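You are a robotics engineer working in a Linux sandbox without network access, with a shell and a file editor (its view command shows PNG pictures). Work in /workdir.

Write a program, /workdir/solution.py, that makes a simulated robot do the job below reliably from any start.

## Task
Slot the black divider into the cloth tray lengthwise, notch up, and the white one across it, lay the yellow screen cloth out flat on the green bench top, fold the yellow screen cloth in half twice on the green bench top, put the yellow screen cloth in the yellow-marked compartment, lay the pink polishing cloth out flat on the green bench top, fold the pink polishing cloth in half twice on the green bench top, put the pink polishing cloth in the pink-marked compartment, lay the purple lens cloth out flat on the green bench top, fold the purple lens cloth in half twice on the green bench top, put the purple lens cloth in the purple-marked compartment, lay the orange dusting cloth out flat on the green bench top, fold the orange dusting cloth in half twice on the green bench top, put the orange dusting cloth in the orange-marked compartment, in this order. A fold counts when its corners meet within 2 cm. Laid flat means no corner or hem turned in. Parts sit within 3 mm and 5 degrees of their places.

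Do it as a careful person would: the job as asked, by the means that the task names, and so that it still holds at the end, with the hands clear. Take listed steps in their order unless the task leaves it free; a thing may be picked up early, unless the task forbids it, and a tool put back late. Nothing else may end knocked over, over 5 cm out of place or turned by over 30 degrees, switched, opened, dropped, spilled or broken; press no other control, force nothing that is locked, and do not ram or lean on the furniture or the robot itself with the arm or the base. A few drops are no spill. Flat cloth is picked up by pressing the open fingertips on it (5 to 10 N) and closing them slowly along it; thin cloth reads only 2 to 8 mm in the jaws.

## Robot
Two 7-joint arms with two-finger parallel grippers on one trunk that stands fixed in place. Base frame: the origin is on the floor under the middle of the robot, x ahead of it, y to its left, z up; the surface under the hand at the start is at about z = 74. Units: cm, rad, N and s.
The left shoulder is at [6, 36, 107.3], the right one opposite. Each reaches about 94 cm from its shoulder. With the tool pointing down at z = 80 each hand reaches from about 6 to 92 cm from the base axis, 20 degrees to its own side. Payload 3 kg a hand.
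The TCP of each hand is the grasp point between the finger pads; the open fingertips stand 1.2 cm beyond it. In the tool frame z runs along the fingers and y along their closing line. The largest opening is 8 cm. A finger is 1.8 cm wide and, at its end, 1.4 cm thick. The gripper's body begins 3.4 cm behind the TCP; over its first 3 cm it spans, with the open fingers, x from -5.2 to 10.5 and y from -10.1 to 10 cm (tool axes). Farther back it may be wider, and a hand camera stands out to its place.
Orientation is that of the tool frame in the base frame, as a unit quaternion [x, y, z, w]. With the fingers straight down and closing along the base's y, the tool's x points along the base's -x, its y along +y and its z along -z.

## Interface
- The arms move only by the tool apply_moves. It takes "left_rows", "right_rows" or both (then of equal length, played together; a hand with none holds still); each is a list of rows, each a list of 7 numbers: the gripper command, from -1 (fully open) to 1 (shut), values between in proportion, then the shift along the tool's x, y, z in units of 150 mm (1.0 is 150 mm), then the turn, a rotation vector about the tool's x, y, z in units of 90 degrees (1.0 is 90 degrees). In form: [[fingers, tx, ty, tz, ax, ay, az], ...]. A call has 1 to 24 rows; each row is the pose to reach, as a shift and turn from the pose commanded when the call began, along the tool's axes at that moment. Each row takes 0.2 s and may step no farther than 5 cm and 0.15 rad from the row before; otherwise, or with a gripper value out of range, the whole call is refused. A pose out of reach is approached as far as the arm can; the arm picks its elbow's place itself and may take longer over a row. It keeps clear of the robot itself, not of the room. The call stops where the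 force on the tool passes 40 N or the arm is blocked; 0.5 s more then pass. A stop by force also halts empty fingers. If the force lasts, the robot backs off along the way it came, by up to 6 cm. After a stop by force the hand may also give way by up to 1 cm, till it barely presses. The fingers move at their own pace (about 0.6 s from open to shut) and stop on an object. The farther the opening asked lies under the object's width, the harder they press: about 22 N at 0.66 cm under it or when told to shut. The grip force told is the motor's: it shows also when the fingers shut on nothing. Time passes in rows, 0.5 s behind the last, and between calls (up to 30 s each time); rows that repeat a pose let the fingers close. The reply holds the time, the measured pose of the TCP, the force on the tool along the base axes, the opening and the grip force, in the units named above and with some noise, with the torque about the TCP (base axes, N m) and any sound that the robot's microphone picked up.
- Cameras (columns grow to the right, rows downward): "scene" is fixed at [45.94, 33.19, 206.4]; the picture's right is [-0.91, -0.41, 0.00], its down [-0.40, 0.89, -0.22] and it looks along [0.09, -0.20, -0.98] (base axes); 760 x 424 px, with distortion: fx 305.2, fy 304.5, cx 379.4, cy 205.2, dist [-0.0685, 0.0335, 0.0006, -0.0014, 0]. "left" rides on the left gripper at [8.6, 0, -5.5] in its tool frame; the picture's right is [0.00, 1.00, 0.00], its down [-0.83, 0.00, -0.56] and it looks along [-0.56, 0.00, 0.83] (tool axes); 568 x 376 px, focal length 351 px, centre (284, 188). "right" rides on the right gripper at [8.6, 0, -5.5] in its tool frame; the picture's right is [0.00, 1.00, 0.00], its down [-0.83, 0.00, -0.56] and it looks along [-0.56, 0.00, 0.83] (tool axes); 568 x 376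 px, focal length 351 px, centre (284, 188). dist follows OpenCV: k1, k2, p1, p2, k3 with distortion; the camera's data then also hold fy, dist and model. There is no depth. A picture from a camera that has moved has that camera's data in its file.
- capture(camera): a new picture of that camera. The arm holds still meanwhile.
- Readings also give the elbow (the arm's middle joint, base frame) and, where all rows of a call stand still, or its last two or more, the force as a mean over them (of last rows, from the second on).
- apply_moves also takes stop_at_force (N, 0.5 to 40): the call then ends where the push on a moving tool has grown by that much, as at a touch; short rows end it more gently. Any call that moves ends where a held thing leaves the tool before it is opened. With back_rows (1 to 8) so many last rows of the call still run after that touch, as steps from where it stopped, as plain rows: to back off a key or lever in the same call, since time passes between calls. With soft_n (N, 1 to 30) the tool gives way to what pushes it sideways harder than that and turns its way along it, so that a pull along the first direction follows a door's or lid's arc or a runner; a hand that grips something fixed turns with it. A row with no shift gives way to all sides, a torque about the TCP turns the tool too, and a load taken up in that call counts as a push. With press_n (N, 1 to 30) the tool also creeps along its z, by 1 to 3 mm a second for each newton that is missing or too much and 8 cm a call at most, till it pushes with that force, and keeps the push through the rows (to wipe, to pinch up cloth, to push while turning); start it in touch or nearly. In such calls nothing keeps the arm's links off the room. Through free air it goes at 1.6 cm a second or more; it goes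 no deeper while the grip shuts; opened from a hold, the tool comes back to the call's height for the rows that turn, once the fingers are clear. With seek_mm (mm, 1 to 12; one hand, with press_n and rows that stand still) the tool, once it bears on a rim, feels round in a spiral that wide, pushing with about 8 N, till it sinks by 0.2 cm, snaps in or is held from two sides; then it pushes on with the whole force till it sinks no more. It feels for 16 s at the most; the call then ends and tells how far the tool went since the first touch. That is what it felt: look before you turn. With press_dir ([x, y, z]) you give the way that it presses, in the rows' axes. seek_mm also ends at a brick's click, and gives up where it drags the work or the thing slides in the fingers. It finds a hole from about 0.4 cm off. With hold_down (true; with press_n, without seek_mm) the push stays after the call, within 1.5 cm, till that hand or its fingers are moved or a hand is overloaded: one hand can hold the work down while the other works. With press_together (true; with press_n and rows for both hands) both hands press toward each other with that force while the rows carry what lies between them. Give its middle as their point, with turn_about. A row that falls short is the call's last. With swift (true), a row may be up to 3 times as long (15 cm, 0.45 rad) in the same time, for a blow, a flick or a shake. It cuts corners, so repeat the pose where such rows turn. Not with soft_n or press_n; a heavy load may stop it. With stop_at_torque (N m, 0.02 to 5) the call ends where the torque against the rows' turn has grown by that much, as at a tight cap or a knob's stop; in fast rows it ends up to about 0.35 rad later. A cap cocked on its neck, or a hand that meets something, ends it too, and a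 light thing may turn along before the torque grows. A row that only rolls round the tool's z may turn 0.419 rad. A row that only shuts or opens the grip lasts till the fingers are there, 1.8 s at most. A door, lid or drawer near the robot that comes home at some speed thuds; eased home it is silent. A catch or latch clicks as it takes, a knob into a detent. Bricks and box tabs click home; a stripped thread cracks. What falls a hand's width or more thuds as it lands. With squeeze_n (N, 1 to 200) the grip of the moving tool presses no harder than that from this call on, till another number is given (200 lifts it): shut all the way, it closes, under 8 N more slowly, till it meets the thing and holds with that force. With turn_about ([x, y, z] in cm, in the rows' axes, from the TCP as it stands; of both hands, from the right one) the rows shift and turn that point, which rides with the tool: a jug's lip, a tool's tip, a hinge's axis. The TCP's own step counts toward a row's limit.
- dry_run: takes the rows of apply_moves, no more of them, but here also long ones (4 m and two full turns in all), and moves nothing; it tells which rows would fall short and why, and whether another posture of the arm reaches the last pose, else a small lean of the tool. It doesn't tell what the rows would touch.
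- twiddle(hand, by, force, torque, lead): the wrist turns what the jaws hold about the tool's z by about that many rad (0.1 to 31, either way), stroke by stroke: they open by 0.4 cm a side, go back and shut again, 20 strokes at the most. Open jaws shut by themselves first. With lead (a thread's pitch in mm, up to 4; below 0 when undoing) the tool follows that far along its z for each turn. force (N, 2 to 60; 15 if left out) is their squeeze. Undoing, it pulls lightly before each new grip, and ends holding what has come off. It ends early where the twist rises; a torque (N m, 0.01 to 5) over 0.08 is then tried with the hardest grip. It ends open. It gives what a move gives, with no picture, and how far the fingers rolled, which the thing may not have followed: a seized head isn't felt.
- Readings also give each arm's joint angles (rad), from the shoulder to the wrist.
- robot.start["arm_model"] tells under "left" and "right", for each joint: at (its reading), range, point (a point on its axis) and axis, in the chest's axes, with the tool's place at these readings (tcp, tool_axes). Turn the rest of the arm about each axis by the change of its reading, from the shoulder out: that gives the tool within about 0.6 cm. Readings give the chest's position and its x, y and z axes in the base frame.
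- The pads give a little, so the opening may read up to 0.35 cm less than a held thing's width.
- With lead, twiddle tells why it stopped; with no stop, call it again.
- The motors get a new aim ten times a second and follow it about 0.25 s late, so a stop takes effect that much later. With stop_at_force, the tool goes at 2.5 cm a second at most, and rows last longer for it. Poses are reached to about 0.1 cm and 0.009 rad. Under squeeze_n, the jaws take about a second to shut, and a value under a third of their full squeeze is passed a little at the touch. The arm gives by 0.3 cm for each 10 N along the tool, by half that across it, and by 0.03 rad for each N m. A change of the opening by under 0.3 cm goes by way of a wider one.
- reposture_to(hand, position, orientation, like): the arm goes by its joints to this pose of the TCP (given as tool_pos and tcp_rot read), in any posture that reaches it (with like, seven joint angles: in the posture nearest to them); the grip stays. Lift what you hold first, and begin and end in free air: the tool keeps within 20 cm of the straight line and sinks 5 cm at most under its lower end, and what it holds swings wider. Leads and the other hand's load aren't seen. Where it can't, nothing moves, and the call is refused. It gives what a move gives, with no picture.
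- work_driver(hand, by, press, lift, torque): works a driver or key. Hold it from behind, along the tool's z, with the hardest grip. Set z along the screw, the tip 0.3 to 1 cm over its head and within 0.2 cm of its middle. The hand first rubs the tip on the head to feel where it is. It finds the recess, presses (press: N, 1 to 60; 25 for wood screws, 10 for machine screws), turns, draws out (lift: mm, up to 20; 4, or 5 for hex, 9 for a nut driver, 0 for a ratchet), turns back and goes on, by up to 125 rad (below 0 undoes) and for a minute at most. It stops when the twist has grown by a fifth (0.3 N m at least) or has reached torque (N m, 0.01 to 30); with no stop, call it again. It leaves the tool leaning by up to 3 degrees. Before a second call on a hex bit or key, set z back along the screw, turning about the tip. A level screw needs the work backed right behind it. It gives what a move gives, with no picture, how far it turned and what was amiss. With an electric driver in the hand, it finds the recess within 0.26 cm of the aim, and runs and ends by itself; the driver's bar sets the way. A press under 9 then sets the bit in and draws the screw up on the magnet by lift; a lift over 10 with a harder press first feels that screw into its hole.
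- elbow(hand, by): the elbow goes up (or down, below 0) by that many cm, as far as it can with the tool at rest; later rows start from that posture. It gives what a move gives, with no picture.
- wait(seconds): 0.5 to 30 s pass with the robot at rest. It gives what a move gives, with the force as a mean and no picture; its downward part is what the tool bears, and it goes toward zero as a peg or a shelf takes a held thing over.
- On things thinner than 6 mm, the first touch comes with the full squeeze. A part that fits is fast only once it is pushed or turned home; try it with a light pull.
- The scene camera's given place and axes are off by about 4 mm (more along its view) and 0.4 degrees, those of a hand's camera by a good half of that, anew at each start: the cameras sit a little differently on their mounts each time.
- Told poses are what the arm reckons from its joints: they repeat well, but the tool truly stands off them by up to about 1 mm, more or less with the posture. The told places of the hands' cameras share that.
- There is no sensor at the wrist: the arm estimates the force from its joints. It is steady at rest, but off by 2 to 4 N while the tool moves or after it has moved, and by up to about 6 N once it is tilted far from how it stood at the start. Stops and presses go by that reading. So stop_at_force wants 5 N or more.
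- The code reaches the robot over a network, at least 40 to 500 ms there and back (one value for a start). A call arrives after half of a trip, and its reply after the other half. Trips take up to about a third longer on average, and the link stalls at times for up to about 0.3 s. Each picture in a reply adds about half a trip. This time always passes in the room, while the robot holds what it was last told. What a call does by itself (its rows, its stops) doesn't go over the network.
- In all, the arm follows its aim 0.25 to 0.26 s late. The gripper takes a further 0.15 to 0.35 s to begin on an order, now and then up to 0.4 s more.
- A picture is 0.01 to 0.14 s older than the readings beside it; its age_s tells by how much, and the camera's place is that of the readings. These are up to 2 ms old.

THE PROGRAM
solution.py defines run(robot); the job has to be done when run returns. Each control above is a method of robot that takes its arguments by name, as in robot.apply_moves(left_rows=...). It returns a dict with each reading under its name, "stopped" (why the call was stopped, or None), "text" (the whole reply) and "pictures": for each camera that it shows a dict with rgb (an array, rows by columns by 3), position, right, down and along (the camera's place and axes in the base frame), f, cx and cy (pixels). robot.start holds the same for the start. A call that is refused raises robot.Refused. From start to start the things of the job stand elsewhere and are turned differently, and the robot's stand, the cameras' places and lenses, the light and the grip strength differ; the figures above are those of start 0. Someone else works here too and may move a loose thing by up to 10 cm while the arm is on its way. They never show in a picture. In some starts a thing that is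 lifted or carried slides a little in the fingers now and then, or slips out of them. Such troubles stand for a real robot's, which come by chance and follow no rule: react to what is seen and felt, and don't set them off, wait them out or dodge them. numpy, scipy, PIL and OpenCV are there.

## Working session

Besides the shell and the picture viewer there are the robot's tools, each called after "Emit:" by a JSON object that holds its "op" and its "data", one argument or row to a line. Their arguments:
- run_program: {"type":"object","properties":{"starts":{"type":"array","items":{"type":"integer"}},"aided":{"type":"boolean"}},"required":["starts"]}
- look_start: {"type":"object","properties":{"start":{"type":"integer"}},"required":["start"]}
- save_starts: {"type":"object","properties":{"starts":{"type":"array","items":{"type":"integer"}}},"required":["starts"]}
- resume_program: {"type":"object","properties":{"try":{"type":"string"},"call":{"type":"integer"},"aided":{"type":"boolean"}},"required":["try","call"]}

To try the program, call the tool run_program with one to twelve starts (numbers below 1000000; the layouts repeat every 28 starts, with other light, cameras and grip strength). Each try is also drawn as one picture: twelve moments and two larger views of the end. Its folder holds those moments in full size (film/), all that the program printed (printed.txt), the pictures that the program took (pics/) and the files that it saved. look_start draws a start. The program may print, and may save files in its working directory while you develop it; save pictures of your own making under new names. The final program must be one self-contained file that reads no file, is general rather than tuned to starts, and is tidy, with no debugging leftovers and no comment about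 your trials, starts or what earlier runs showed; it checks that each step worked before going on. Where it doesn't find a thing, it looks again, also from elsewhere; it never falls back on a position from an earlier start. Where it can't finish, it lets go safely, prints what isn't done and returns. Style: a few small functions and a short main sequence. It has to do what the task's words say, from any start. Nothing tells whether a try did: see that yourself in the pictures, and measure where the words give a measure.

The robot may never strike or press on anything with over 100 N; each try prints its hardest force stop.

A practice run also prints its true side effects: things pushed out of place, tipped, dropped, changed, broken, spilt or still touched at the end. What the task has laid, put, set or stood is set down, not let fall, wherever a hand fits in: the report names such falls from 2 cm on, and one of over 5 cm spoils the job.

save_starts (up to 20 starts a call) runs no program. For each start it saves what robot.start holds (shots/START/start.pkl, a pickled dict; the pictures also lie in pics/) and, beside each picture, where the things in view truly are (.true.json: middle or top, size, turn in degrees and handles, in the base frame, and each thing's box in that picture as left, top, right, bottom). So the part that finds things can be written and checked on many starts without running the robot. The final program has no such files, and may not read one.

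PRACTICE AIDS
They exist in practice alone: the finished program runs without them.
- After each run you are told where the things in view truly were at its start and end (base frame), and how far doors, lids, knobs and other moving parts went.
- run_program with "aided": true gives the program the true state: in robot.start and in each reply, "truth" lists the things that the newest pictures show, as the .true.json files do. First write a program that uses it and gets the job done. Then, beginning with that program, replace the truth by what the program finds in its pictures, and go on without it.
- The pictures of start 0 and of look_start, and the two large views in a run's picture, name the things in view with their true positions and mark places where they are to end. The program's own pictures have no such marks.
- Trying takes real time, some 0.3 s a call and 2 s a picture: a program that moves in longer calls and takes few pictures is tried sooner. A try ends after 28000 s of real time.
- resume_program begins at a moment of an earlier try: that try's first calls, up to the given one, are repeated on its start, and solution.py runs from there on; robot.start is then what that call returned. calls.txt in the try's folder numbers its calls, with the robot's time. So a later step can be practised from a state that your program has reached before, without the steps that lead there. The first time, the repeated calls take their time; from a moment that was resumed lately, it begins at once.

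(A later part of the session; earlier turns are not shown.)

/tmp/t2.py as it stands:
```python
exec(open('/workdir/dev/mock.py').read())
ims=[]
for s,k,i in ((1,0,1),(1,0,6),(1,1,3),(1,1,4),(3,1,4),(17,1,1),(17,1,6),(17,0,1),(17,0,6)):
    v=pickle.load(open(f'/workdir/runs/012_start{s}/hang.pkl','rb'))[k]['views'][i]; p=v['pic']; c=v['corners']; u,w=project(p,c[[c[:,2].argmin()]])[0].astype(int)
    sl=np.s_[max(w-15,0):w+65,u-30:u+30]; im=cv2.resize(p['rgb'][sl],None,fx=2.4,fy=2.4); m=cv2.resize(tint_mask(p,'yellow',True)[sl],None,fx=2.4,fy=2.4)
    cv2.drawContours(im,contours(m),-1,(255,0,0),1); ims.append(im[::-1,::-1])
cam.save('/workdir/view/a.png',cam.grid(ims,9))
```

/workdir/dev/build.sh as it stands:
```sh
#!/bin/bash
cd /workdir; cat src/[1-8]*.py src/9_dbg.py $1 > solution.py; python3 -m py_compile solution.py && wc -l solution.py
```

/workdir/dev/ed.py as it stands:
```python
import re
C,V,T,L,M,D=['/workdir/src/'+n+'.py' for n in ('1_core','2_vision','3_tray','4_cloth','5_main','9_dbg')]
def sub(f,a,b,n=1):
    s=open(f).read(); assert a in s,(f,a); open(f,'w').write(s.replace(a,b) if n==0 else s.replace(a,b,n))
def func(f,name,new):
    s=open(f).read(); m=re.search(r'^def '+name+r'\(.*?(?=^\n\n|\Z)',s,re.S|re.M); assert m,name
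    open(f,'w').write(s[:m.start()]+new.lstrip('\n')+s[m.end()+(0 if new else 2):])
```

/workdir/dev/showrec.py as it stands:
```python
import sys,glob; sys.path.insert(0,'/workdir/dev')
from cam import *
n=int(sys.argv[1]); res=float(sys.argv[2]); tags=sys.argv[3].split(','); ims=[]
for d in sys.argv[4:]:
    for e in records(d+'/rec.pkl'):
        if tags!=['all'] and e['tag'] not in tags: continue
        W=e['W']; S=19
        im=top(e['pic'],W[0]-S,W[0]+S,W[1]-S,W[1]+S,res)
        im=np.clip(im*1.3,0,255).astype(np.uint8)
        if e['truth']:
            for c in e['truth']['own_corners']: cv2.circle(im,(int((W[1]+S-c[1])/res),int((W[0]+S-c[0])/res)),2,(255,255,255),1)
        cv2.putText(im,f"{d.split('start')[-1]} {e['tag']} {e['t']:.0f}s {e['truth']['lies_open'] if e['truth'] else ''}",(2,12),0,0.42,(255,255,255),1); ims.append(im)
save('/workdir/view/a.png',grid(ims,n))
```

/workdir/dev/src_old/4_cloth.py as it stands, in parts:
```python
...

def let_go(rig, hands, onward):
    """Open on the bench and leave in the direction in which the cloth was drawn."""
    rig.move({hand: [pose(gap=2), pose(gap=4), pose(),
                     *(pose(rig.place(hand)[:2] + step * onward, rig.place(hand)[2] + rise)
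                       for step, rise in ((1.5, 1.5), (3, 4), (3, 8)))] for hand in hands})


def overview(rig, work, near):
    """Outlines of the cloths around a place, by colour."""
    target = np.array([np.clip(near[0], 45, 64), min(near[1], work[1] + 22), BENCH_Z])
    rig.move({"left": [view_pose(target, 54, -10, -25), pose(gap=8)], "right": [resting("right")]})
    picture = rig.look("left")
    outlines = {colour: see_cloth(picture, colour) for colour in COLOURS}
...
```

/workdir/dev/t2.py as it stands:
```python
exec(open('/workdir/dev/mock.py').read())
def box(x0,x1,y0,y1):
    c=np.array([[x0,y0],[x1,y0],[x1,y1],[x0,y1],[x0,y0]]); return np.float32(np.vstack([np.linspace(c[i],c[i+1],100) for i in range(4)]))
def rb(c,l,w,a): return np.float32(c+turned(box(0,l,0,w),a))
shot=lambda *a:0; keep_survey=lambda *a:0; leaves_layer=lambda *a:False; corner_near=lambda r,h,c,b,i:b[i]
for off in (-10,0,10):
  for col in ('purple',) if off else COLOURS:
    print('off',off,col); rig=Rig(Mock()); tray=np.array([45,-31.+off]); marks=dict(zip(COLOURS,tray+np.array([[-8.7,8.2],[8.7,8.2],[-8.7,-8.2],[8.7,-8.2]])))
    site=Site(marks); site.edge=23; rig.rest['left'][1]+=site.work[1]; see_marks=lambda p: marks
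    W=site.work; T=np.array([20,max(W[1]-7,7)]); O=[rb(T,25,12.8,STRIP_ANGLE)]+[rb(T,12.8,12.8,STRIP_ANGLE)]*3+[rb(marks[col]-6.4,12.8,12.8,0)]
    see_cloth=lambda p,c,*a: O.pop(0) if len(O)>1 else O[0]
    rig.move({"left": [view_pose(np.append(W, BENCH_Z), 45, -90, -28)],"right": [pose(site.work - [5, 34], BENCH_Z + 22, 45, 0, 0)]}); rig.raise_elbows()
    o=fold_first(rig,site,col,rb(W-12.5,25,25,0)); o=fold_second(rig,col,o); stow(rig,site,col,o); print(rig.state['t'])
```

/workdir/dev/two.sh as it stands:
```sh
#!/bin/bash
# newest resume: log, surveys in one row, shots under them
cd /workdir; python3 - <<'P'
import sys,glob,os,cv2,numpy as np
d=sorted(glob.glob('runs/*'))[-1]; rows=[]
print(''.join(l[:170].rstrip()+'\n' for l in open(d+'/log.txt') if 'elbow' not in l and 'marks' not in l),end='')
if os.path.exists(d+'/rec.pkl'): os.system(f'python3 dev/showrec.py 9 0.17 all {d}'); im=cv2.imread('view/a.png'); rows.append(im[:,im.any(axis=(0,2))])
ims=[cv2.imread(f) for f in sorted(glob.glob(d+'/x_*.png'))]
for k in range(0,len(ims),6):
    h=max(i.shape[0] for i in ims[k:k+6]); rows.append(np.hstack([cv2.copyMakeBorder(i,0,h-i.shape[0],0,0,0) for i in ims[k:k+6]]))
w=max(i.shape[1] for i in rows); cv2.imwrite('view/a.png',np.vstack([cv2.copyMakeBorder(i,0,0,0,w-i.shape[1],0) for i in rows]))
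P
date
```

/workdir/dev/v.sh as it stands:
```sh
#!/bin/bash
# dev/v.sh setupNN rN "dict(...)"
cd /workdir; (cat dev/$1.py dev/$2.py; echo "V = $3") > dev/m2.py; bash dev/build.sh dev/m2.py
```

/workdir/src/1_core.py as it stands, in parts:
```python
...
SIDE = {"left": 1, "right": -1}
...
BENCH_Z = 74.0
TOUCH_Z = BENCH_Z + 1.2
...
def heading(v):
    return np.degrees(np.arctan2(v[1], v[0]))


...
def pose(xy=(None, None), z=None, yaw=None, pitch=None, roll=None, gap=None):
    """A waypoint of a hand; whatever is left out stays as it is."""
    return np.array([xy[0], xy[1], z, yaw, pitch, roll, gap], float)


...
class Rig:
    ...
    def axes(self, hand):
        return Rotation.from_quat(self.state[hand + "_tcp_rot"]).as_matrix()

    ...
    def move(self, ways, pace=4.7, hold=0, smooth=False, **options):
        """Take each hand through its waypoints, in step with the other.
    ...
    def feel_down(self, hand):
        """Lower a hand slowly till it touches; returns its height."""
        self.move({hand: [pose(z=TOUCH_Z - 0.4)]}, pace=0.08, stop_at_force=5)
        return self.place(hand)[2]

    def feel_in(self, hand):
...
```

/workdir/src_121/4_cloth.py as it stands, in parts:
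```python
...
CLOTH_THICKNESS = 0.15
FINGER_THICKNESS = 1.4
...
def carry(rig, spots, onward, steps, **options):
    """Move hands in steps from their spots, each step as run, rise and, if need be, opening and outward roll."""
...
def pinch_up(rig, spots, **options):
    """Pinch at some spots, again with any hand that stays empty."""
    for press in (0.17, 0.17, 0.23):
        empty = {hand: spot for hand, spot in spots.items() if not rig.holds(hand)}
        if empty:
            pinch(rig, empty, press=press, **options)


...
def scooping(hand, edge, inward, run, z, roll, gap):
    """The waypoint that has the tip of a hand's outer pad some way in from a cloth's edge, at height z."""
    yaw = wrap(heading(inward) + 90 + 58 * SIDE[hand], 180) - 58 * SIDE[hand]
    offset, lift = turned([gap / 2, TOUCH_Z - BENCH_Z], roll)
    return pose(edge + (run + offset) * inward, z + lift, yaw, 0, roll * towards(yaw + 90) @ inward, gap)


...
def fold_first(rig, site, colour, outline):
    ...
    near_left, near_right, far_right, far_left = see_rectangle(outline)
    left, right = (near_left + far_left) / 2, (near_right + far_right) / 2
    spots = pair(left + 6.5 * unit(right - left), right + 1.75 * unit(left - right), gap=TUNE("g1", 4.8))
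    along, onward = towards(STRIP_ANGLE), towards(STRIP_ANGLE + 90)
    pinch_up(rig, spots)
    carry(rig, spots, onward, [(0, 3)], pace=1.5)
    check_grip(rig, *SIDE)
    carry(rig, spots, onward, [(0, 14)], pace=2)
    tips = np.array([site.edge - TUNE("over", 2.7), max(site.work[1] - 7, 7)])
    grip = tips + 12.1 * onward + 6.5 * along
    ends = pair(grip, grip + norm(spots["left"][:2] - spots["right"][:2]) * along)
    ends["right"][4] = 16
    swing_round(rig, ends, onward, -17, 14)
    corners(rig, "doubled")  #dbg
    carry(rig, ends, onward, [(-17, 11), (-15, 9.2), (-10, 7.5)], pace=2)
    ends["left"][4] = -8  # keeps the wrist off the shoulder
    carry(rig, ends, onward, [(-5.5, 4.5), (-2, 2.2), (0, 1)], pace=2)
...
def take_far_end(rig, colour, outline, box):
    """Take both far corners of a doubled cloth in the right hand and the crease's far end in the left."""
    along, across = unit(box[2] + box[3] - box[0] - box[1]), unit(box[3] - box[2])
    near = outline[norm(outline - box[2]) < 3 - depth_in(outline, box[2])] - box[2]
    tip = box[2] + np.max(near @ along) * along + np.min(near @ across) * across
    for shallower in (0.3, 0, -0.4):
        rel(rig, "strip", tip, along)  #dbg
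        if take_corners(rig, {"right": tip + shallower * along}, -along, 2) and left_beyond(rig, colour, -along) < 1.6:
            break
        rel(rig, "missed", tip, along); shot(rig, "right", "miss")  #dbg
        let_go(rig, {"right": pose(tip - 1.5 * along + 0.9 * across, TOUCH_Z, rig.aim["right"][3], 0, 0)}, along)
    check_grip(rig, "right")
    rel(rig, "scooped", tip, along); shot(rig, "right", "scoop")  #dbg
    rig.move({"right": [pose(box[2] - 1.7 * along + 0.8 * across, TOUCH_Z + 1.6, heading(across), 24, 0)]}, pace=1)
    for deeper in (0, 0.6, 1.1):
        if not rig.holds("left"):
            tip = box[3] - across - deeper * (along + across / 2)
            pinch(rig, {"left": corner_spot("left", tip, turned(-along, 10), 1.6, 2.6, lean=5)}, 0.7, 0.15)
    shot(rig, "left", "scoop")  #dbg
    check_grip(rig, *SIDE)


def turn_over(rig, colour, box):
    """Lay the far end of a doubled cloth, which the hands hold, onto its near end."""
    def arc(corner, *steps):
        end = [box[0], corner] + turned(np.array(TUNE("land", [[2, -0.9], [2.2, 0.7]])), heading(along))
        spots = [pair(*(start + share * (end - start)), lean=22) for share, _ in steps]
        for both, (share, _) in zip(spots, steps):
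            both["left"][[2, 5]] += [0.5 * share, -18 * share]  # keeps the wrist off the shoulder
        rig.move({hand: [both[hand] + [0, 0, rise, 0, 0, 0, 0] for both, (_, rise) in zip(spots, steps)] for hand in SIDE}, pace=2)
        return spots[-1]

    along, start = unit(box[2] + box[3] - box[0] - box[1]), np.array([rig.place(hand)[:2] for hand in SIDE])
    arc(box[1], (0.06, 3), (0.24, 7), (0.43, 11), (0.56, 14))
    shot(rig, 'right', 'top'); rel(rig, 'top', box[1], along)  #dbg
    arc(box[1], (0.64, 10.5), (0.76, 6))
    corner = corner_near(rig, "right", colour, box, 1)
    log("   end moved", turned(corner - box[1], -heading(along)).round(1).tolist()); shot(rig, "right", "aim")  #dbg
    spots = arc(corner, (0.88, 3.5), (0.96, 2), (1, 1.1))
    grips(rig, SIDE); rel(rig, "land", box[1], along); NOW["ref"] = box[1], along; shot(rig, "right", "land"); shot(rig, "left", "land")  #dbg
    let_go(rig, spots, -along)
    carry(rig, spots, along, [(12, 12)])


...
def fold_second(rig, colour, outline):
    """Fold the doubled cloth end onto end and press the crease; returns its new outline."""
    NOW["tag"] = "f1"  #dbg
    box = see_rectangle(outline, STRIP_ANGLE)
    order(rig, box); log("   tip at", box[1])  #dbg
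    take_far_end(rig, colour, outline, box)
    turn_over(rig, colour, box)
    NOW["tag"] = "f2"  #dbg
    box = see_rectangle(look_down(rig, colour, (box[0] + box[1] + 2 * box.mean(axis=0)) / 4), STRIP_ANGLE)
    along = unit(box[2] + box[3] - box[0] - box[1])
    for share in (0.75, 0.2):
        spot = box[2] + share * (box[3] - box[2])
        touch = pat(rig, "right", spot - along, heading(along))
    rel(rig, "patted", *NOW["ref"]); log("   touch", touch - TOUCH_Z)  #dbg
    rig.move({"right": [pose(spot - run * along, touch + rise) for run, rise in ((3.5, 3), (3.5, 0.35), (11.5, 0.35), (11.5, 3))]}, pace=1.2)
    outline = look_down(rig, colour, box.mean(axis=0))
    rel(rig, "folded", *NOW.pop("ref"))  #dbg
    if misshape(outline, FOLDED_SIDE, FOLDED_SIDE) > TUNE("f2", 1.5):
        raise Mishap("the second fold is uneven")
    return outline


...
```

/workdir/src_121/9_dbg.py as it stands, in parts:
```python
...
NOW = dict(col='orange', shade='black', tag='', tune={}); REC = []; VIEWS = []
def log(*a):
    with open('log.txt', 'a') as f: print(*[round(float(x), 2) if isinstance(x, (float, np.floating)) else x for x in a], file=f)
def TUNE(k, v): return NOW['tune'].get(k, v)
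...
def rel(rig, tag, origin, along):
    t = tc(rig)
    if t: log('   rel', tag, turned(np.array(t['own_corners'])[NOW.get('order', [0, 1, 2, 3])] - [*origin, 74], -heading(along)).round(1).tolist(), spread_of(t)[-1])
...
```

```bash
cd /workdir && cat > /tmp/e.py <<'P'
exec(open('/workdir/dev/ed.py').read())
sub(C,'''        """Lower a hand slowly till it touches; returns its height."""
        self.move({hand: [pose(z=TOUCH_Z - 0.4)]}, pace=0.08, stop_at_force=5)
        return self.place(hand)[2]
''','''        """Lower a hand slowly till it touches; returns its height. A stop as it sets off is the joints' friction."""
        start, down = self.place(hand)[2], {hand: [pose(z=TOUCH_Z - 0.4)]}
        self.move(down, pace=0.08, stop_at_force=5)
        if self.place(hand)[2] > start - 0.15:
            log("   false touch", self.state["t"], hand, start, self.place(hand))  #dbg
            self.move({hand: [pose(z=start - 0.3)]}, pace=0.08)
            self.move(down, pace=0.08, stop_at_force=5)
        return self.place(hand)[2]
''')
sub(L,"for press in (0.17, 0.17, 0.23):","for press in (0.1, 0.17, 0.23):")
func(L,'iron','''
def iron(rig, edges, length=5):
    """Pin a cloth with one finger and wipe some length of it flat with the other, out to an edge.

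    Each hand is given a point of the edge and the direction inward from there.
    """
    def way(hand, *steps):
        return [scooping(hand, *edges[hand], run, floor[hand] + rise, -np.degrees(slant / (gap + FINGER_THICKNESS)), gap)
                for run, rise, slant, gap in steps]

    floor, wide = dict.fromkeys(edges, BENCH_Z), length - 1.2
    rig.move({hand: way(hand, (length - 5, 12, 0, 0.3), *((length, rise, 0, 0.3) for rise in (5, 1.8, 1.2))) for hand in edges})
    for hand in edges:
        floor[hand] += rig.feel_down(hand) - TOUCH_Z - 0.08
    with suppress(Mishap):
        rig.move({hand: way(hand, (length, 0, 0, 0.3), (length - 0.7, 0.1, 0.1, 1), (1.3, 0.1, 0.1, wide), (1.1, 0, 0, wide))
                  for hand in edges}, pace=0.2, hold=1)
    log("   iron", rig.state["t"], {h: (round(float(floor[h]), 2), rig.state[h + "_force"]) for h in edges}, rig.state["stopped"])  #dbg
    rig.move({hand: way(hand, (1.1, 1, 0, wide), (1.1, 4, 0, wide), (length - 8, 12, 0, wide)) for hand in edges})
''')
func(L,'pat','''
def pat(rig, hand, places, yaw, layers):
    """Press the shut fingertips on some layers of cloth at each place in turn."""
    for xy in places:
        rig.move({hand: [pose(xy, TOUCH_Z + 5, yaw, 0, 0, 0.2), pose(z=TOUCH_Z + 1.6)]})
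        with suppress(Mishap):
            rig.move({hand: [pose(z=TOUCH_Z + layers * CLOTH_THICKNESS - 0.25)]}, pace=0.3, hold=1)
        log("   pat", rig.state[hand + "_force"])  #dbg
        rig.move({hand: [pose(z=TOUCH_Z + 1.6), pose(z=TOUCH_Z + 5)]})
''')
func(L,'let_go','''
def let_go(rig, hands, onward):
    """Open hands on corners that stand up between their fingers, keeping the rear fingers still, and lift them."""
    def way(hand):
        line = rig.axes(hand)[:, 1] * np.sign(rig.axes(hand)[:2, 1] @ onward)
        for gap, rise in ((1.7, 0), (2.5, 0), (3.3, 0), (4, 0), (4, 0), (4, 1), (4, 3), (4, 6)):
            place = rig.place(hand) + (gap - 0.9) / 2 * line
            yield pose(place, place[2] + rise, gap=gap)

    rig.move({hand: [pose(gap=0.9)] for hand in hands}, hold=1)
    rig.move({hand: list(way(hand)) for hand in hands})
''')
sub(L,'''        let_go(rig, {"right": pose(tip - 1.5 * along + 0.9 * across, TOUCH_Z, rig.aim["right"][3], 0, 0)}, along)
''','''        rig.move({"right": [pose(tip - 1.8 * along + 0.9 * across, TOUCH_Z + 1.1)]}, pace=1)
        let_go(rig, ["right"], along)
        iron(rig, {"right": (tip + across, -along)}, 7)
''')
sub(L,"for shallower in (0.3, 0, -0.4):","for shallower in (0.1, -0.1, -0.4):")
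sub(L,'TUNE("over", 2.7)','TUNE("over", 2.3)')
sub(L,"[[2, -0.9], [2.2, 0.7]]","[[2, -0.6], [2.6, 0.7]]")
sub(L,'''    arc(box[1], (0.06, 3), (0.24, 7), (0.43, 11), (0.56, 14))
    shot(rig, 'right', 'top'); rel(rig, 'top', box[1], along)  #dbg
    arc(box[1], (0.64, 10.5), (0.76, 6))
''','''    arc(box[1], *TUNE("arc", [(0.06, 3), (0.2, 6), (0.33, 6), (0.62, 3.4), (0.75, 2.6)]))
''')
sub(L,"spots = arc(corner, (0.88, 3.5), (0.96, 2), (1, 1.1))","arc(corner, (0.85, 2), (0.96, 1.3), (1, 1.1))")
sub(L,'''        return spots[-1]

    along, start''','''
    along, start''')
sub(L,'''    let_go(rig, spots, -along)
    carry(rig, spots, along, [(12, 12)])
''','''    let_go(rig, SIDE, -along)
    rel(rig, "opened", *NOW["ref"]); shot(rig, "right", "open")  #dbg
    rig.move({hand: [pose(rig.place(hand)[:2] + 14 * along, TOUCH_Z + 12)] for hand in SIDE})
''')
sub(L,'''    for share in (0.75, 0.2):
        spot = box[2] + share * (box[3] - box[2])
        touch = pat(rig, "right", spot - along, heading(along))
    rel(rig, "patted", *NOW["ref"]); log("   touch", touch - TOUCH_Z)  #dbg
    rig.move({"right": [pose(spot - run * along, touch + rise) for run, rise in ((3.5, 3), (3.5, 0.35), (11.5, 0.35), (11.5, 3))]}, pace=1.2)
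''','''    for share in TUNE("irons", (0.1, 0.85)):
        iron(rig, {"right": (box[1] + share * (box[0] - box[1]), along)}, 8.5)
        rel(rig, "ironed", *NOW["ref"]); shot(rig, "right", "iron")  #dbg
    pat(rig, "right", [box[2] + share * (box[3] - box[2]) - along for share in (0.75, 0.2)], heading(along) + 90, 4)
''')
P
python3 /tmp/e.py; bash dev/build.sh; python3 dev/t2.py 2>&1 | tail -20; bash dev/v.sh setup32 r16 "dict(iron=1,f1=2,f2=3,to='orange')"
```

```text
1418 solution.py
  tight 26 [-1.62  0.28  2.09  3.04  0.85  0.32  0.48  2.69] [24. 19. 83.] [21.  7. 82.] ['let_go', 'turn_over', 'fold_second']
  tight 24 [-1.43 -0.14  1.9   2.58  0.13  0.21  0.82  2.66] [38. 14. 87.] [35.  3. 87.] ['turn_over', 'fold_second', '<module>']
  tight 29 [-2.01  0.14  2.09  2.18  0.63  0.19  0.34  1.99] [ 58.  33. 106.] [ 30.  11. 101.] ['look_down', 'fold_second', '<module>']
191.2
off 0 orange
  tight 25 [-0.6   0.4   1.    2.94  0.8   0.56  0.46  2.62] [26. 18. 77.] [23.  7. 76.] ['arc', 'turn_over', 'fold_second']
  tight 25 [-0.6   0.4   1.    2.94  0.8   0.56  0.46  2.62] [26. 18. 77.] [23.  7. 76.] ['let_go', 'turn_over', 'fold_second']
  tight 26 [-1.62  0.28  2.09  3.04  0.85  0.32  0.48  2.69] [24. 19. 83.] [21.  7. 82.] ['let_go', 'turn_over', 'fold_second']
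  tight 24 [-1.43 -0.14  1.9   2.58  0.13  0.21  0.82  2.66] [38. 14. 87.] [35.  3. 87.] ['turn_over', 'fold_second', '<module>']
  tight 29 [-2.01  0.14  2.09  2.18  0.63  0.19  0.34  1.99] [ 58.  33. 106.] [ 30.  11. 101.] ['look_down', 'fold_second', '<module>']
191.2
off 10 purple
  tight 22 [ 0.4  -0.    0.45  2.94  0.21  0.55  0.57  2.1 ] [28. 10. 83.] [43.  5. 83.] ['carry', 'fold_first', '<module>']
  tight 21 [0.18 0.16 0.22 2.94 0.49 0.95 0.46 1.51] [32. 23. 78.] [48. 18. 78.] ['carry', 'fold_first', '<module>']
  tight 24 [-0.6   0.32  0.97  2.96  1.01  0.55  0.25  2.56] [26. 21. 77.] [23. 10. 76.] ['arc', 'turn_over', 'fold_second']
  tight 24 [-0.6   0.32  0.97  2.96  1.01  0.55  0.25  2.56] [26. 21. 77.] [23. 10. 76.] ['let_go', 'turn_over', 'fold_second']
  tight 24 [-2.39  0.18  2.86  3.04  1.08  0.34  0.23  2.63] [24. 22. 83.] [21. 10. 82.] ['let_go', 'turn_over', 'fold_second']
  tight 24 [-2.44 -0.01  2.83  2.63  0.3   0.24  0.65  2.59] [38. 17. 87.] [35.  6. 87.] ['turn_over', 'fold_second', '<module>']
  tight 32 [-2.78  0.06  2.66  2.16  0.76  0.26  0.24  1.89] [ 58.  43. 106.] [ 30.  14. 101.] ['look_down', 'fold_second', '<module>']
185.2
1440 solution.py
```

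```bash
cd /workdir && cat > /tmp/e.py <<'P'
exec(open('/workdir/dev/ed.py').read())
sub(L,"(4, 0), (4, 0), (4, 1), (4, 3), (4, 6)):","(4, 0), (4, 0), (4, 1), (4, 2.6)):")
P
python3 /tmp/e.py; bash dev/build.sh; python3 dev/t2.py 2>&1 | tail -8; bash dev/v.sh setup32 r16 "dict(iron=1,f1=2,f2=3,to='orange')"
```

```text
1418 solution.py
  tight 22 [ 0.4  -0.    0.45  2.94  0.21  0.55  0.57  2.1 ] [28. 10. 83.] [43.  5. 83.] ['carry', 'fold_first', '<module>']
  tight 21 [0.18 0.16 0.22 2.94 0.49 0.95 0.46 1.51] [32. 23. 78.] [48. 18. 78.] ['carry', 'fold_first', '<module>']
  tight 24 [-0.6   0.32  0.97  2.96  1.01  0.55  0.25  2.56] [26. 21. 77.] [23. 10. 76.] ['arc', 'turn_over', 'fold_second']
  tight 24 [-0.6   0.32  0.97  2.96  1.01  0.55  0.25  2.56] [26. 21. 77.] [23. 10. 76.] ['let_go', 'turn_over', 'fold_second']
  tight 23 [-1.1   0.08  1.6   3.01  1.06  0.46  0.24  2.59] [24. 22. 80.] [21. 10. 79.] ['let_go', 'turn_over', 'fold_second']
  tight 24 [-1.4  -0.07  1.81  2.62  0.28  0.25  0.66  2.59] [38. 17. 87.] [35.  6. 87.] ['turn_over', 'fold_second', '<module>']
  tight 33 [-2.15  0.13  2.04  2.16  0.73  0.26  0.28  1.89] [ 58.  43. 106.] [ 30.  14. 101.] ['look_down', 'fold_second', '<module>']
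185.0
1440 solution.py
```

Emit:
{"op": "resume_program", "data": {
  "try": "081_start32",
  "call": 128,
  "aided": true
}}

```text
start 32: the program ran to its end; ended at 513 s after 98 calls; force stops 0; side effects: none; picture: runs/122_start32/film.png
truly, at the start (base frame, cm): black divider middle [68.6, 5.7, 76.5], turned -80.0 degrees; white divider middle [73.8, 6.6, 76.5], turned -80.0 degrees; yellow screen cloth middle [35.2, 27.4, 75.7], its own corners [[38.9, 26.5, 74.1], [34.3, 35.1, 74.1], [31.3, 21.8, 74.6], [36.6, 16.1, 74.2]], 22% lying open; green bench top top [63.0, 2.5, 74.0], turned 90.0 degrees; yellow-marked compartment top [36.3, -22.8, 74.4], turned -90.0 degrees; pink polishing cloth middle [37.8, 51.6, 75.8], its own corners [[39.9, 44.9, 74.1], [32.3, 53.0, 74.1], [33.4, 63.5, 74.1], [42.4, 48.2, 74.2]], 38% lying open; pink-marked compartment top [53.7, -22.8, 74.4], turned -90.0 degrees; purple lens cloth middle [59.2, 52.7, 75.5], its own corners [[61.9, 57.5, 74.1], [56.0, 63.1, 74.1], [49.4, 58.6, 75.8], [58.7, 49.1, 74.1]], 38% lying open; purple-marked compartment top [36.3, -39.2, 74.4], turned -90.0 degrees; orange dusting cloth middle [64.5, 19.1, 77.4], its own corners [[62.5, 12.9, 74.9], [57.1, 19.4, 74.1], [61.9, 18.4, 78.7], [74.6, 16.9, 77.0]], 23% lying open; orange-marked compartment top [53.7, -39.2, 74.4], turned -90.0 degrees; divider stand middle [71.2, 6.1, 75.0], turned -80.0 degrees; cloth tray middle [45.0, -31.0, 76.0], turned -90.0 degrees
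truly, at the end (base frame, cm): black divider middle [68.6, 5.7, 76.5], turned -80.0 degrees; white divider middle [73.8, 6.6, 76.5], turned -80.0 degrees; yellow screen cloth middle [53.6, -39.6, 74.9], its own corners [[57.7, -32.3, 75.0], [59.0, -32.8, 74.8], [59.7, -34.1, 74.5], [58.3, -34.0, 74.5]], 28% lying open; green bench top top [63.0, 2.5, 74.0], turned 90.0 degrees; yellow-marked compartment top [36.3, -22.8, 74.4], turned -90.0 degrees; pink polishing cloth middle [37.8, 51.6, 75.8], its own corners [[39.9, 44.9, 74.1], [32.3, 53.0, 74.1], [33.4, 63.5, 74.1], [42.4, 48.2, 74.2]], 38% lying open; pink-marked compartment top [53.7, -22.8, 74.4], turned -90.0 degrees; purple lens cloth middle [59.2, 52.7, 75.5], its own corners [[61.9, 57.5, 74.1], [56.0, 63.1, 74.1], [49.4, 58.6, 75.8], [58.7, 49.1, 74.1]], 38% lying open; purple-marked compartment top [36.3, -39.2, 74.4], turned -90.0 degrees; orange dusting cloth middle [84.3, 33.4, 76.1], its own corners [[79.6, 31.6, 74.1], [77.7, 32.6, 74.1], [78.4, 37.2, 74.2], [85.6, 31.7, 74.1]], 25% lying open; orange-marked compartment top [53.7, -39.2, 74.4], turned -90.0 degrees; cloth tray middle [45.0, -31.0, 76.0], turned -90.0 degrees; black test plug middle [68.4, -67.7, 74.5], turned -90.0 degrees; black lead middle [56.9, -71.7, 74.3]; divider stand middle [71.2, 6.1, 75.0], turned -80.0 degrees
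```

```bash
cd /workdir && bash dev/two.sh
```

```text
   iron 315.4 {'left': (74.13, [-2.1, -0.5, 1.8]), 'right': (74.04, [-0.2, 0.8, 3.1])} None
   iron 333.7 {'left': (74.15, [-2.0, 1.6, 2.2]), 'right': (74.07, [0.0, 0.1, 4.4])} None
   edge 23.14
 survey yellow lay t 339.6 area 620 (1.0, 74.7) [24.6 24.8 25.2 25.2 35.3 35.3]
  shape [24.83 24.42 25.13 25.21] blunt 0.27 ragged 0.25
   pinch 352.9 0 [75.44, 75.4] [(3.2, 0.21), (3.3, 0.23)]
   grips 0.21 27.9 [ 6.1 10.6  3.3] 0.23 28.7 [ 2.3 10.3  3.8]
   grips 0.21 28.0 [ 6.   0.7 12.4] 0.23 27.4 [ 4.8  2.5 10.9]
   corners doubled [[43.3, -6.1, 77.3], [42.1, -7.8, 77.5], [19.9, 0.6, 76.5], [20.7, 2.5, 76.4]]
 survey yellow f1 t 377.6 area 318 (0.52, 75.8) [ 0.5  0.9 24.7 24.8 25.  25.1]
  shape [12.82 25.44 12.44 24.95] blunt 0.47 ragged 0.43
   tip at [20.78  8.38]
   rel strip [[-0.3, -0.2, 0.1], [-0.2, 0.1, 0.5], [-25.0, -0.1, 0.9], [-25.3, 0.3, 0.2]] 25.1
   scoop 392.1 {'right': (74.02, 0.26)}
   grips 0.26 27.7 [ 0.6 -0.  -0.3]
   beyond -0.34
   grips 0.26 27.7 [ 0.6 -0.  -0.3]
   rel scooped [[-4.5, 0.0, 2.1], [-4.5, 0.3, 2.7], [-25.0, -0.1, 0.9], [-25.3, 0.3, 0.2]] 21.0
   pinch 402.7 0 [75.46] [(4.3, 0.16)]
   grips 0.16 17.8 [-10.8  -1.3  -0.2] 0.26 27.8 [ 0.5  0.  -0.3]
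   end moved [0.7, -0.0]
   grips 0.16 17.6 [-11.1   1.5   4.3] 0.26 27.7 [ 0.5  0.  -0.3]
   rel land [[3.5, 0.1, 2.0], [3.3, 0.2, 2.7], [-1.0, 0.6, 0.2], [0.2, 0.4, -0.2]] 5.0
   rel opened [[2.2, -0.2, 1.3], [0.4, 0.2, 0.9], [-1.2, 0.9, -0.3], [0.3, 0.4, -0.6]] 3.9
 survey yellow f2 t 421.2 area 166 (0.28, 76.1) [1.5 1.6 1.9 2.1 2.8 3.9]
   iron 433.0 {'right': (74.43, [1.5, -1.2, 2.2])} None
   rel ironed [[1.5, -0.2, 0.8], [-0.0, 0.1, 0.7], [-1.2, 0.9, -0.4], [0.3, 0.4, -0.6]] 3.1
   iron 445.1 {'right': (74.33, [2.7, 0.3, 2.2])} None
   rel ironed [[0.9, -0.4, 0.8], [-0.3, -0.1, 0.3], [-1.2, 0.9, -0.6], [0.3, 0.4, -0.7]] 2.9
   pat [-0.5, 0.2, 3.1]
   pat [0.7, -0.7, 3.4]
 survey yellow f2 t 458.9 area 169 (0.28, 75.3) [1.3 1.3 1.6 1.6 1.8 2.9]
   rel folded [[0.9, -0.4, 0.8], [-0.3, -0.1, 0.3], [-1.2, 0.9, -0.6], [0.3, 0.4, -0.7]] 2.9
  shape [13.27 13.97 12.59 12.59] blunt 1.19 ragged 0.97
 survey yellow f2 t 465.6 area 169 (0.28, 75.3) [1.3 1.3 1.6 1.6 1.8 2.9]
   rel pushed [[1.6, -1.6, 0.8], [1.0, -0.6, 0.3], [0.9, 0.8, -0.6], [1.7, -0.6, -0.7]] 2.9
   overhang 4.1
    tips 0.44 [[1.3, -0.1, -1.4], [0.4, -0.0, -1.6], [-0.6, 0.0, -0.9], [0.6, 0.1, -0.0]]
   beyond -0.9
    up 0.44 [[1.3, -0.1, -1.5], [0.4, -0.1, -1.8], [-0.6, 0.0, -0.9], [0.6, 0.1, -0.1]]
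   grips 0.44 18.0 [ 0.6  0.1 -0.1]
   rel drape [[4.1, 1.7, 4.1], [4.1, 0.7, 4.5], [4.2, -0.4, 3.8], [4.3, 0.3, 2.8]] 2.1
   rel let go [[7.7, 2.1, 1.0], [8.2, 0.8, 0.9], [7.8, -0.6, 0.6], [6.9, 0.5, 0.5]] 2.7
 survey yellow in t 513.1 area 167 (0.28, 77.1) [1.4 1.4 1.4 1.5 1.9 2.7]
   rel stowed [[7.7, 2.1, 1.0], [8.2, 0.8, 0.8], [7.8, -0.6, 0.5], [6.9, 0.5, 0.5]] 2.7
  shape [12.29 12.4  14.09 13.56] blunt 1.13 ragged 0.86
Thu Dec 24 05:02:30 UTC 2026
```

View /workdir/view/a.png

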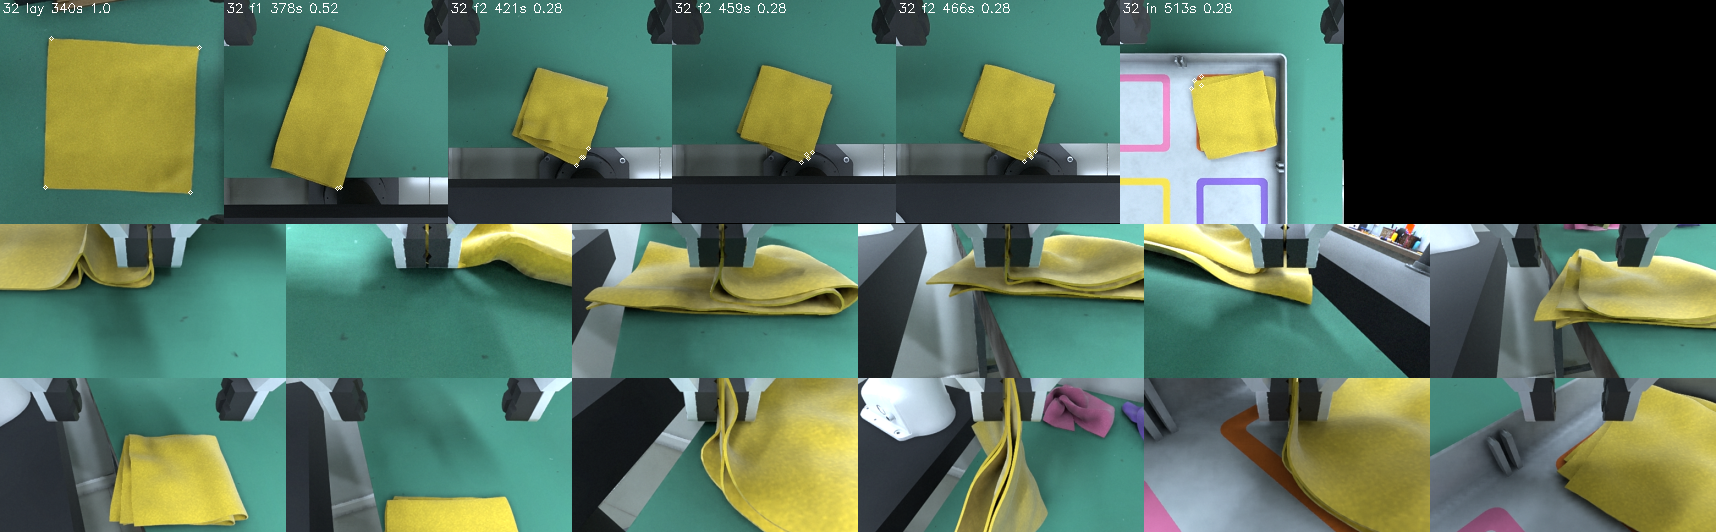

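```bash
cd /workdir && grep -h "arc(" src_111/4_cloth.py src_119/4_cloth.py src_120/4_cloth.py | grep -v def; cat > dev/shear.py <<'P'
import glob,re,sys,numpy as np
np.set_printoptions(precision=1,suppress=True,linewidth=200,sign=' ')
for d in sorted(sum([glob.glob(f'runs/{a}_*') for a in sys.argv[1:]],[])):
    try: L=open(d+'/log.txt').read().split('\n')
    except Exception: continue
    R={}
    for l in L:
        m=re.match(r'   rel ([a-z ]+) (\[\[.*\]\]) ([0-9.]+)',l)
        if m:
            R[m[1]]=(np.array(eval(m[2])),m[3])
            if m[1]=='folded' and 'strip' in R and 'land' in R:
                s,a,f=R['strip'][0],R['land'][0],R['folded'][0]; w=R.get('wiped',R.get('opened',R['folded']))[0]
                print(d[5:],'strip far %5.1f near %5.1f'%(s[1,0]-s[0,0],s[2,0]-s[3,0]),'| land: ib shift %5.1f grip dz %4.1f ob %4.1f'%(a[2,0]-a[3,0]-s[2,0]+s[3,0],a[1,2]-a[0,2],a[3,0]-s[3,0]-25),'| top-grip',w[:2,0]-a[1,0],f[:2,0]-a[1,0],'| side',f[:3,1]-f[3,1],R['folded'][1])
P
python3 dev/shear.py 11[2-9] 12*
```

```text
    arc(box[:2], (0.03, 2), (0.12, 5), (0.3, 7.5), (0.55, 8), (0.75, 6))
    spots = arc(ends, (0.95, 2.3), (1, 1.1))
    arc(box[1], (0.05, 2), (0.16, 5), (0.33, 7.5), (0.55, 8), (0.75, 6))
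    spots = arc(corner, (0.88, 3.5), (0.96, 2), (1, 1.1))
    arc(box[1], (0.05, 2), (0.16, 5), (0.33, 7.5), (0.55, 8), (0.75, 6))
    spots = arc(corner, (0.88, 3.5), (0.96, 2), (1, 1.1))
114_start32 strip far  -0.8 near  -0.7 | land: ib shift   0.8 grip dz  0.2 ob  1.3 | top-grip [-1.6 -4.2] [-1.8 -4.5] | side [-0.8 -0.1 -0.2] 3.4
117_start32 strip far  -0.7 near  -0.2 | land: ib shift   0.0 grip dz  0.5 ob -0.1 | top-grip [-1.9 -2.4] [-2.  -2.4] | side [-0.5 -0.7 -0.4] 1.3
118_start32 strip far  -0.3 near   0.1 | land: ib shift   0.3 grip dz  0.7 ob  0.2 | top-grip [-1.4 -2.3] [-1.4 -2.2] | side [ 0.1  0.4 -0.3] 1.7
120_start156 strip far   0.3 near  -0.5 | land: ib shift  -0.9 grip dz  1.4 ob  2.3 | top-grip [-2.3 -2.7] [-1.5 -2.6] | side [ 0.3  0.9  1.3] 3.1
120_start157 strip far   1.0 near   1.2 | land: ib shift  -0.1 grip dz  1.2 ob  2.4 | top-grip [-3.4 -3.6] [-3.9 -3.5] | side [ 0.9  1.4 -0.5] 4.1
120_start158 strip far   0.9 near   0.6 | land: ib shift  -0.1 grip dz  0.1 ob  0.4 | top-grip [-1.4 -3.3] [-1.6 -3.3] | side [-0.2  0.4 -0.4] 2.8
120_start159 strip far  -0.6 near  -0.4 | land: ib shift   1.2 grip dz  2.1 ob  0.5 | top-grip [ 0.4 -2.6] [ 0.4 -2.6] | side [ 0.4 -0.5 -1.2] 3.4
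120_start160 strip far   0.3 near   0.0 | land: ib shift   0.2 grip dz  1.3 ob  0.4 | top-grip [-1.5 -3.7] [-1.6 -3.7] | side [ 0.5  1.3 -0.4] 3.0
120_start167 strip far   0.7 near   0.8 | land: ib shift  -0.2 grip dz  0.2 ob  0.9 | top-grip [-1.7 -4.1] [-2.  -4.2] | side [-1.7 -0.6 -0.3] 3.1
121_start168 strip far   0.5 near   1.0 | land: ib shift   0.1 grip dz  0.7 ob  1.4 | top-grip [-1.5 -3.3] [-2.1 -3.3] | side [-0.1  0.1 -0.1] 1.7
121_start169 strip far  -0.1 near   0.1 | land: ib shift  -0.5 grip dz  0.5 ob -0.3 | top-grip [-0.7 -2.6] [-1.7 -2.6] | side [-1.1 -1.   0. ] 2.0
121_start170 strip far   0.3 near   0.4 | land: ib shift   0.1 grip dz  0.2 ob  0.7 | top-grip [-3.9 -3.6] [-3.9 -3.5] | side [-0.4 -0.5 -0.5] 2.3
121_start171 strip far  -0.4 near   0.1 | land: ib shift  -0.7 grip dz  0.3 ob -0.3 | top-grip [-1.9 -3.6] [-4.3 -3.8] | side [-0.2 -0.5  0.4] 2.0
121_start173 strip far   0.1 near   0.3 | land: ib shift   0.1 grip dz  0.8 ob  0.6 | top-grip [-1.3 -3.1] [-5.  -3.1] | side [ 1.3  0.  -0.1] 4.4
121_start174 strip far  -1.9 near  -1.1 | land: ib shift   0.0 grip dz  1.5 ob  3.4 | top-grip [-4.7 -4.4] [-4.7 -4.4] | side [ 2.2  2.7  0.6] 4.7
121_start175 strip far   0.6 near   0.4 | land: ib shift  -0.5 grip dz  0.3 ob  0.3 | top-grip [-3.4 -3.3] [-3.3 -3.4] | side [-0.9  0.1 -0.2] 2.3
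121_start177 strip far  -0.3 near  -0.1 | land: ib shift   0.1 grip dz  0.3 ob  0.1 | top-grip [-1.9 -3.3] [-3.8 -4.4] | side [ 0.5  2.1  0.1] 3.4
121_start179 strip far  -0.5 near  -0.9 | land: ib shift   0.0 grip dz -0.1 ob  0.2 | top-grip [-0.8 -3.2] [-2.2 -3.1] | side [-1.  -0.5 -0.4] 1.9
122_start32 strip far   0.1 near   0.3 | land: ib shift  -1.5 grip dz  0.7 ob  0.5 | top-grip [-1.1 -2.9] [-2.4 -3.6] | side [-0.8 -0.5  0.5] 2.9
```

```bash
cd /workdir && ls runs/122_start32/pics/*.png | sed 's/.*\///' | tr '\n' ' '; python3 - <<'P'
import glob,cv2,numpy as np
f=sorted(glob.glob('/workdir/runs/122_start32/pics/*_right.png'))
ims=[cv2.imread(x)[::-1,::-1] for x in f]
ims=[np.clip(i*(110/i.mean()),0,255).astype(np.uint8) for i in ims]
print([x[-13:] for x in f])
k=[i for i in range(len(f))][2:11]
cv2.imwrite('/workdir/view/a.png',np.vstack([np.hstack([ims[j] for j in k[r:r+3]]) for r in (0,3,6)]))
P
```

```text
164_left.png 165_left.png 180_left.png 198_right.png 204_right.png 205_right.png 210_left.png 212_right.png 213_right.png 215_right.png 216_left.png 219_right.png 225_right.png 230_right.png 236_right.png 245_right.png 248_right.png 251_right.png 256_right.png 257_right.png 260_right.png 265_right.png 267_right.png 272_right.png ['198_right.png', '204_right.png', '205_right.png', '212_right.png', '213_right.png', '215_right.png', '219_right.png', '225_right.png', '230_right.png', '236_right.png', '245_right.png', '248_right.png', '251_right.png', '256_right.png', '257_right.png', '260_right.png', '265_right.png', '267_right.png', '272_right.png']
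```

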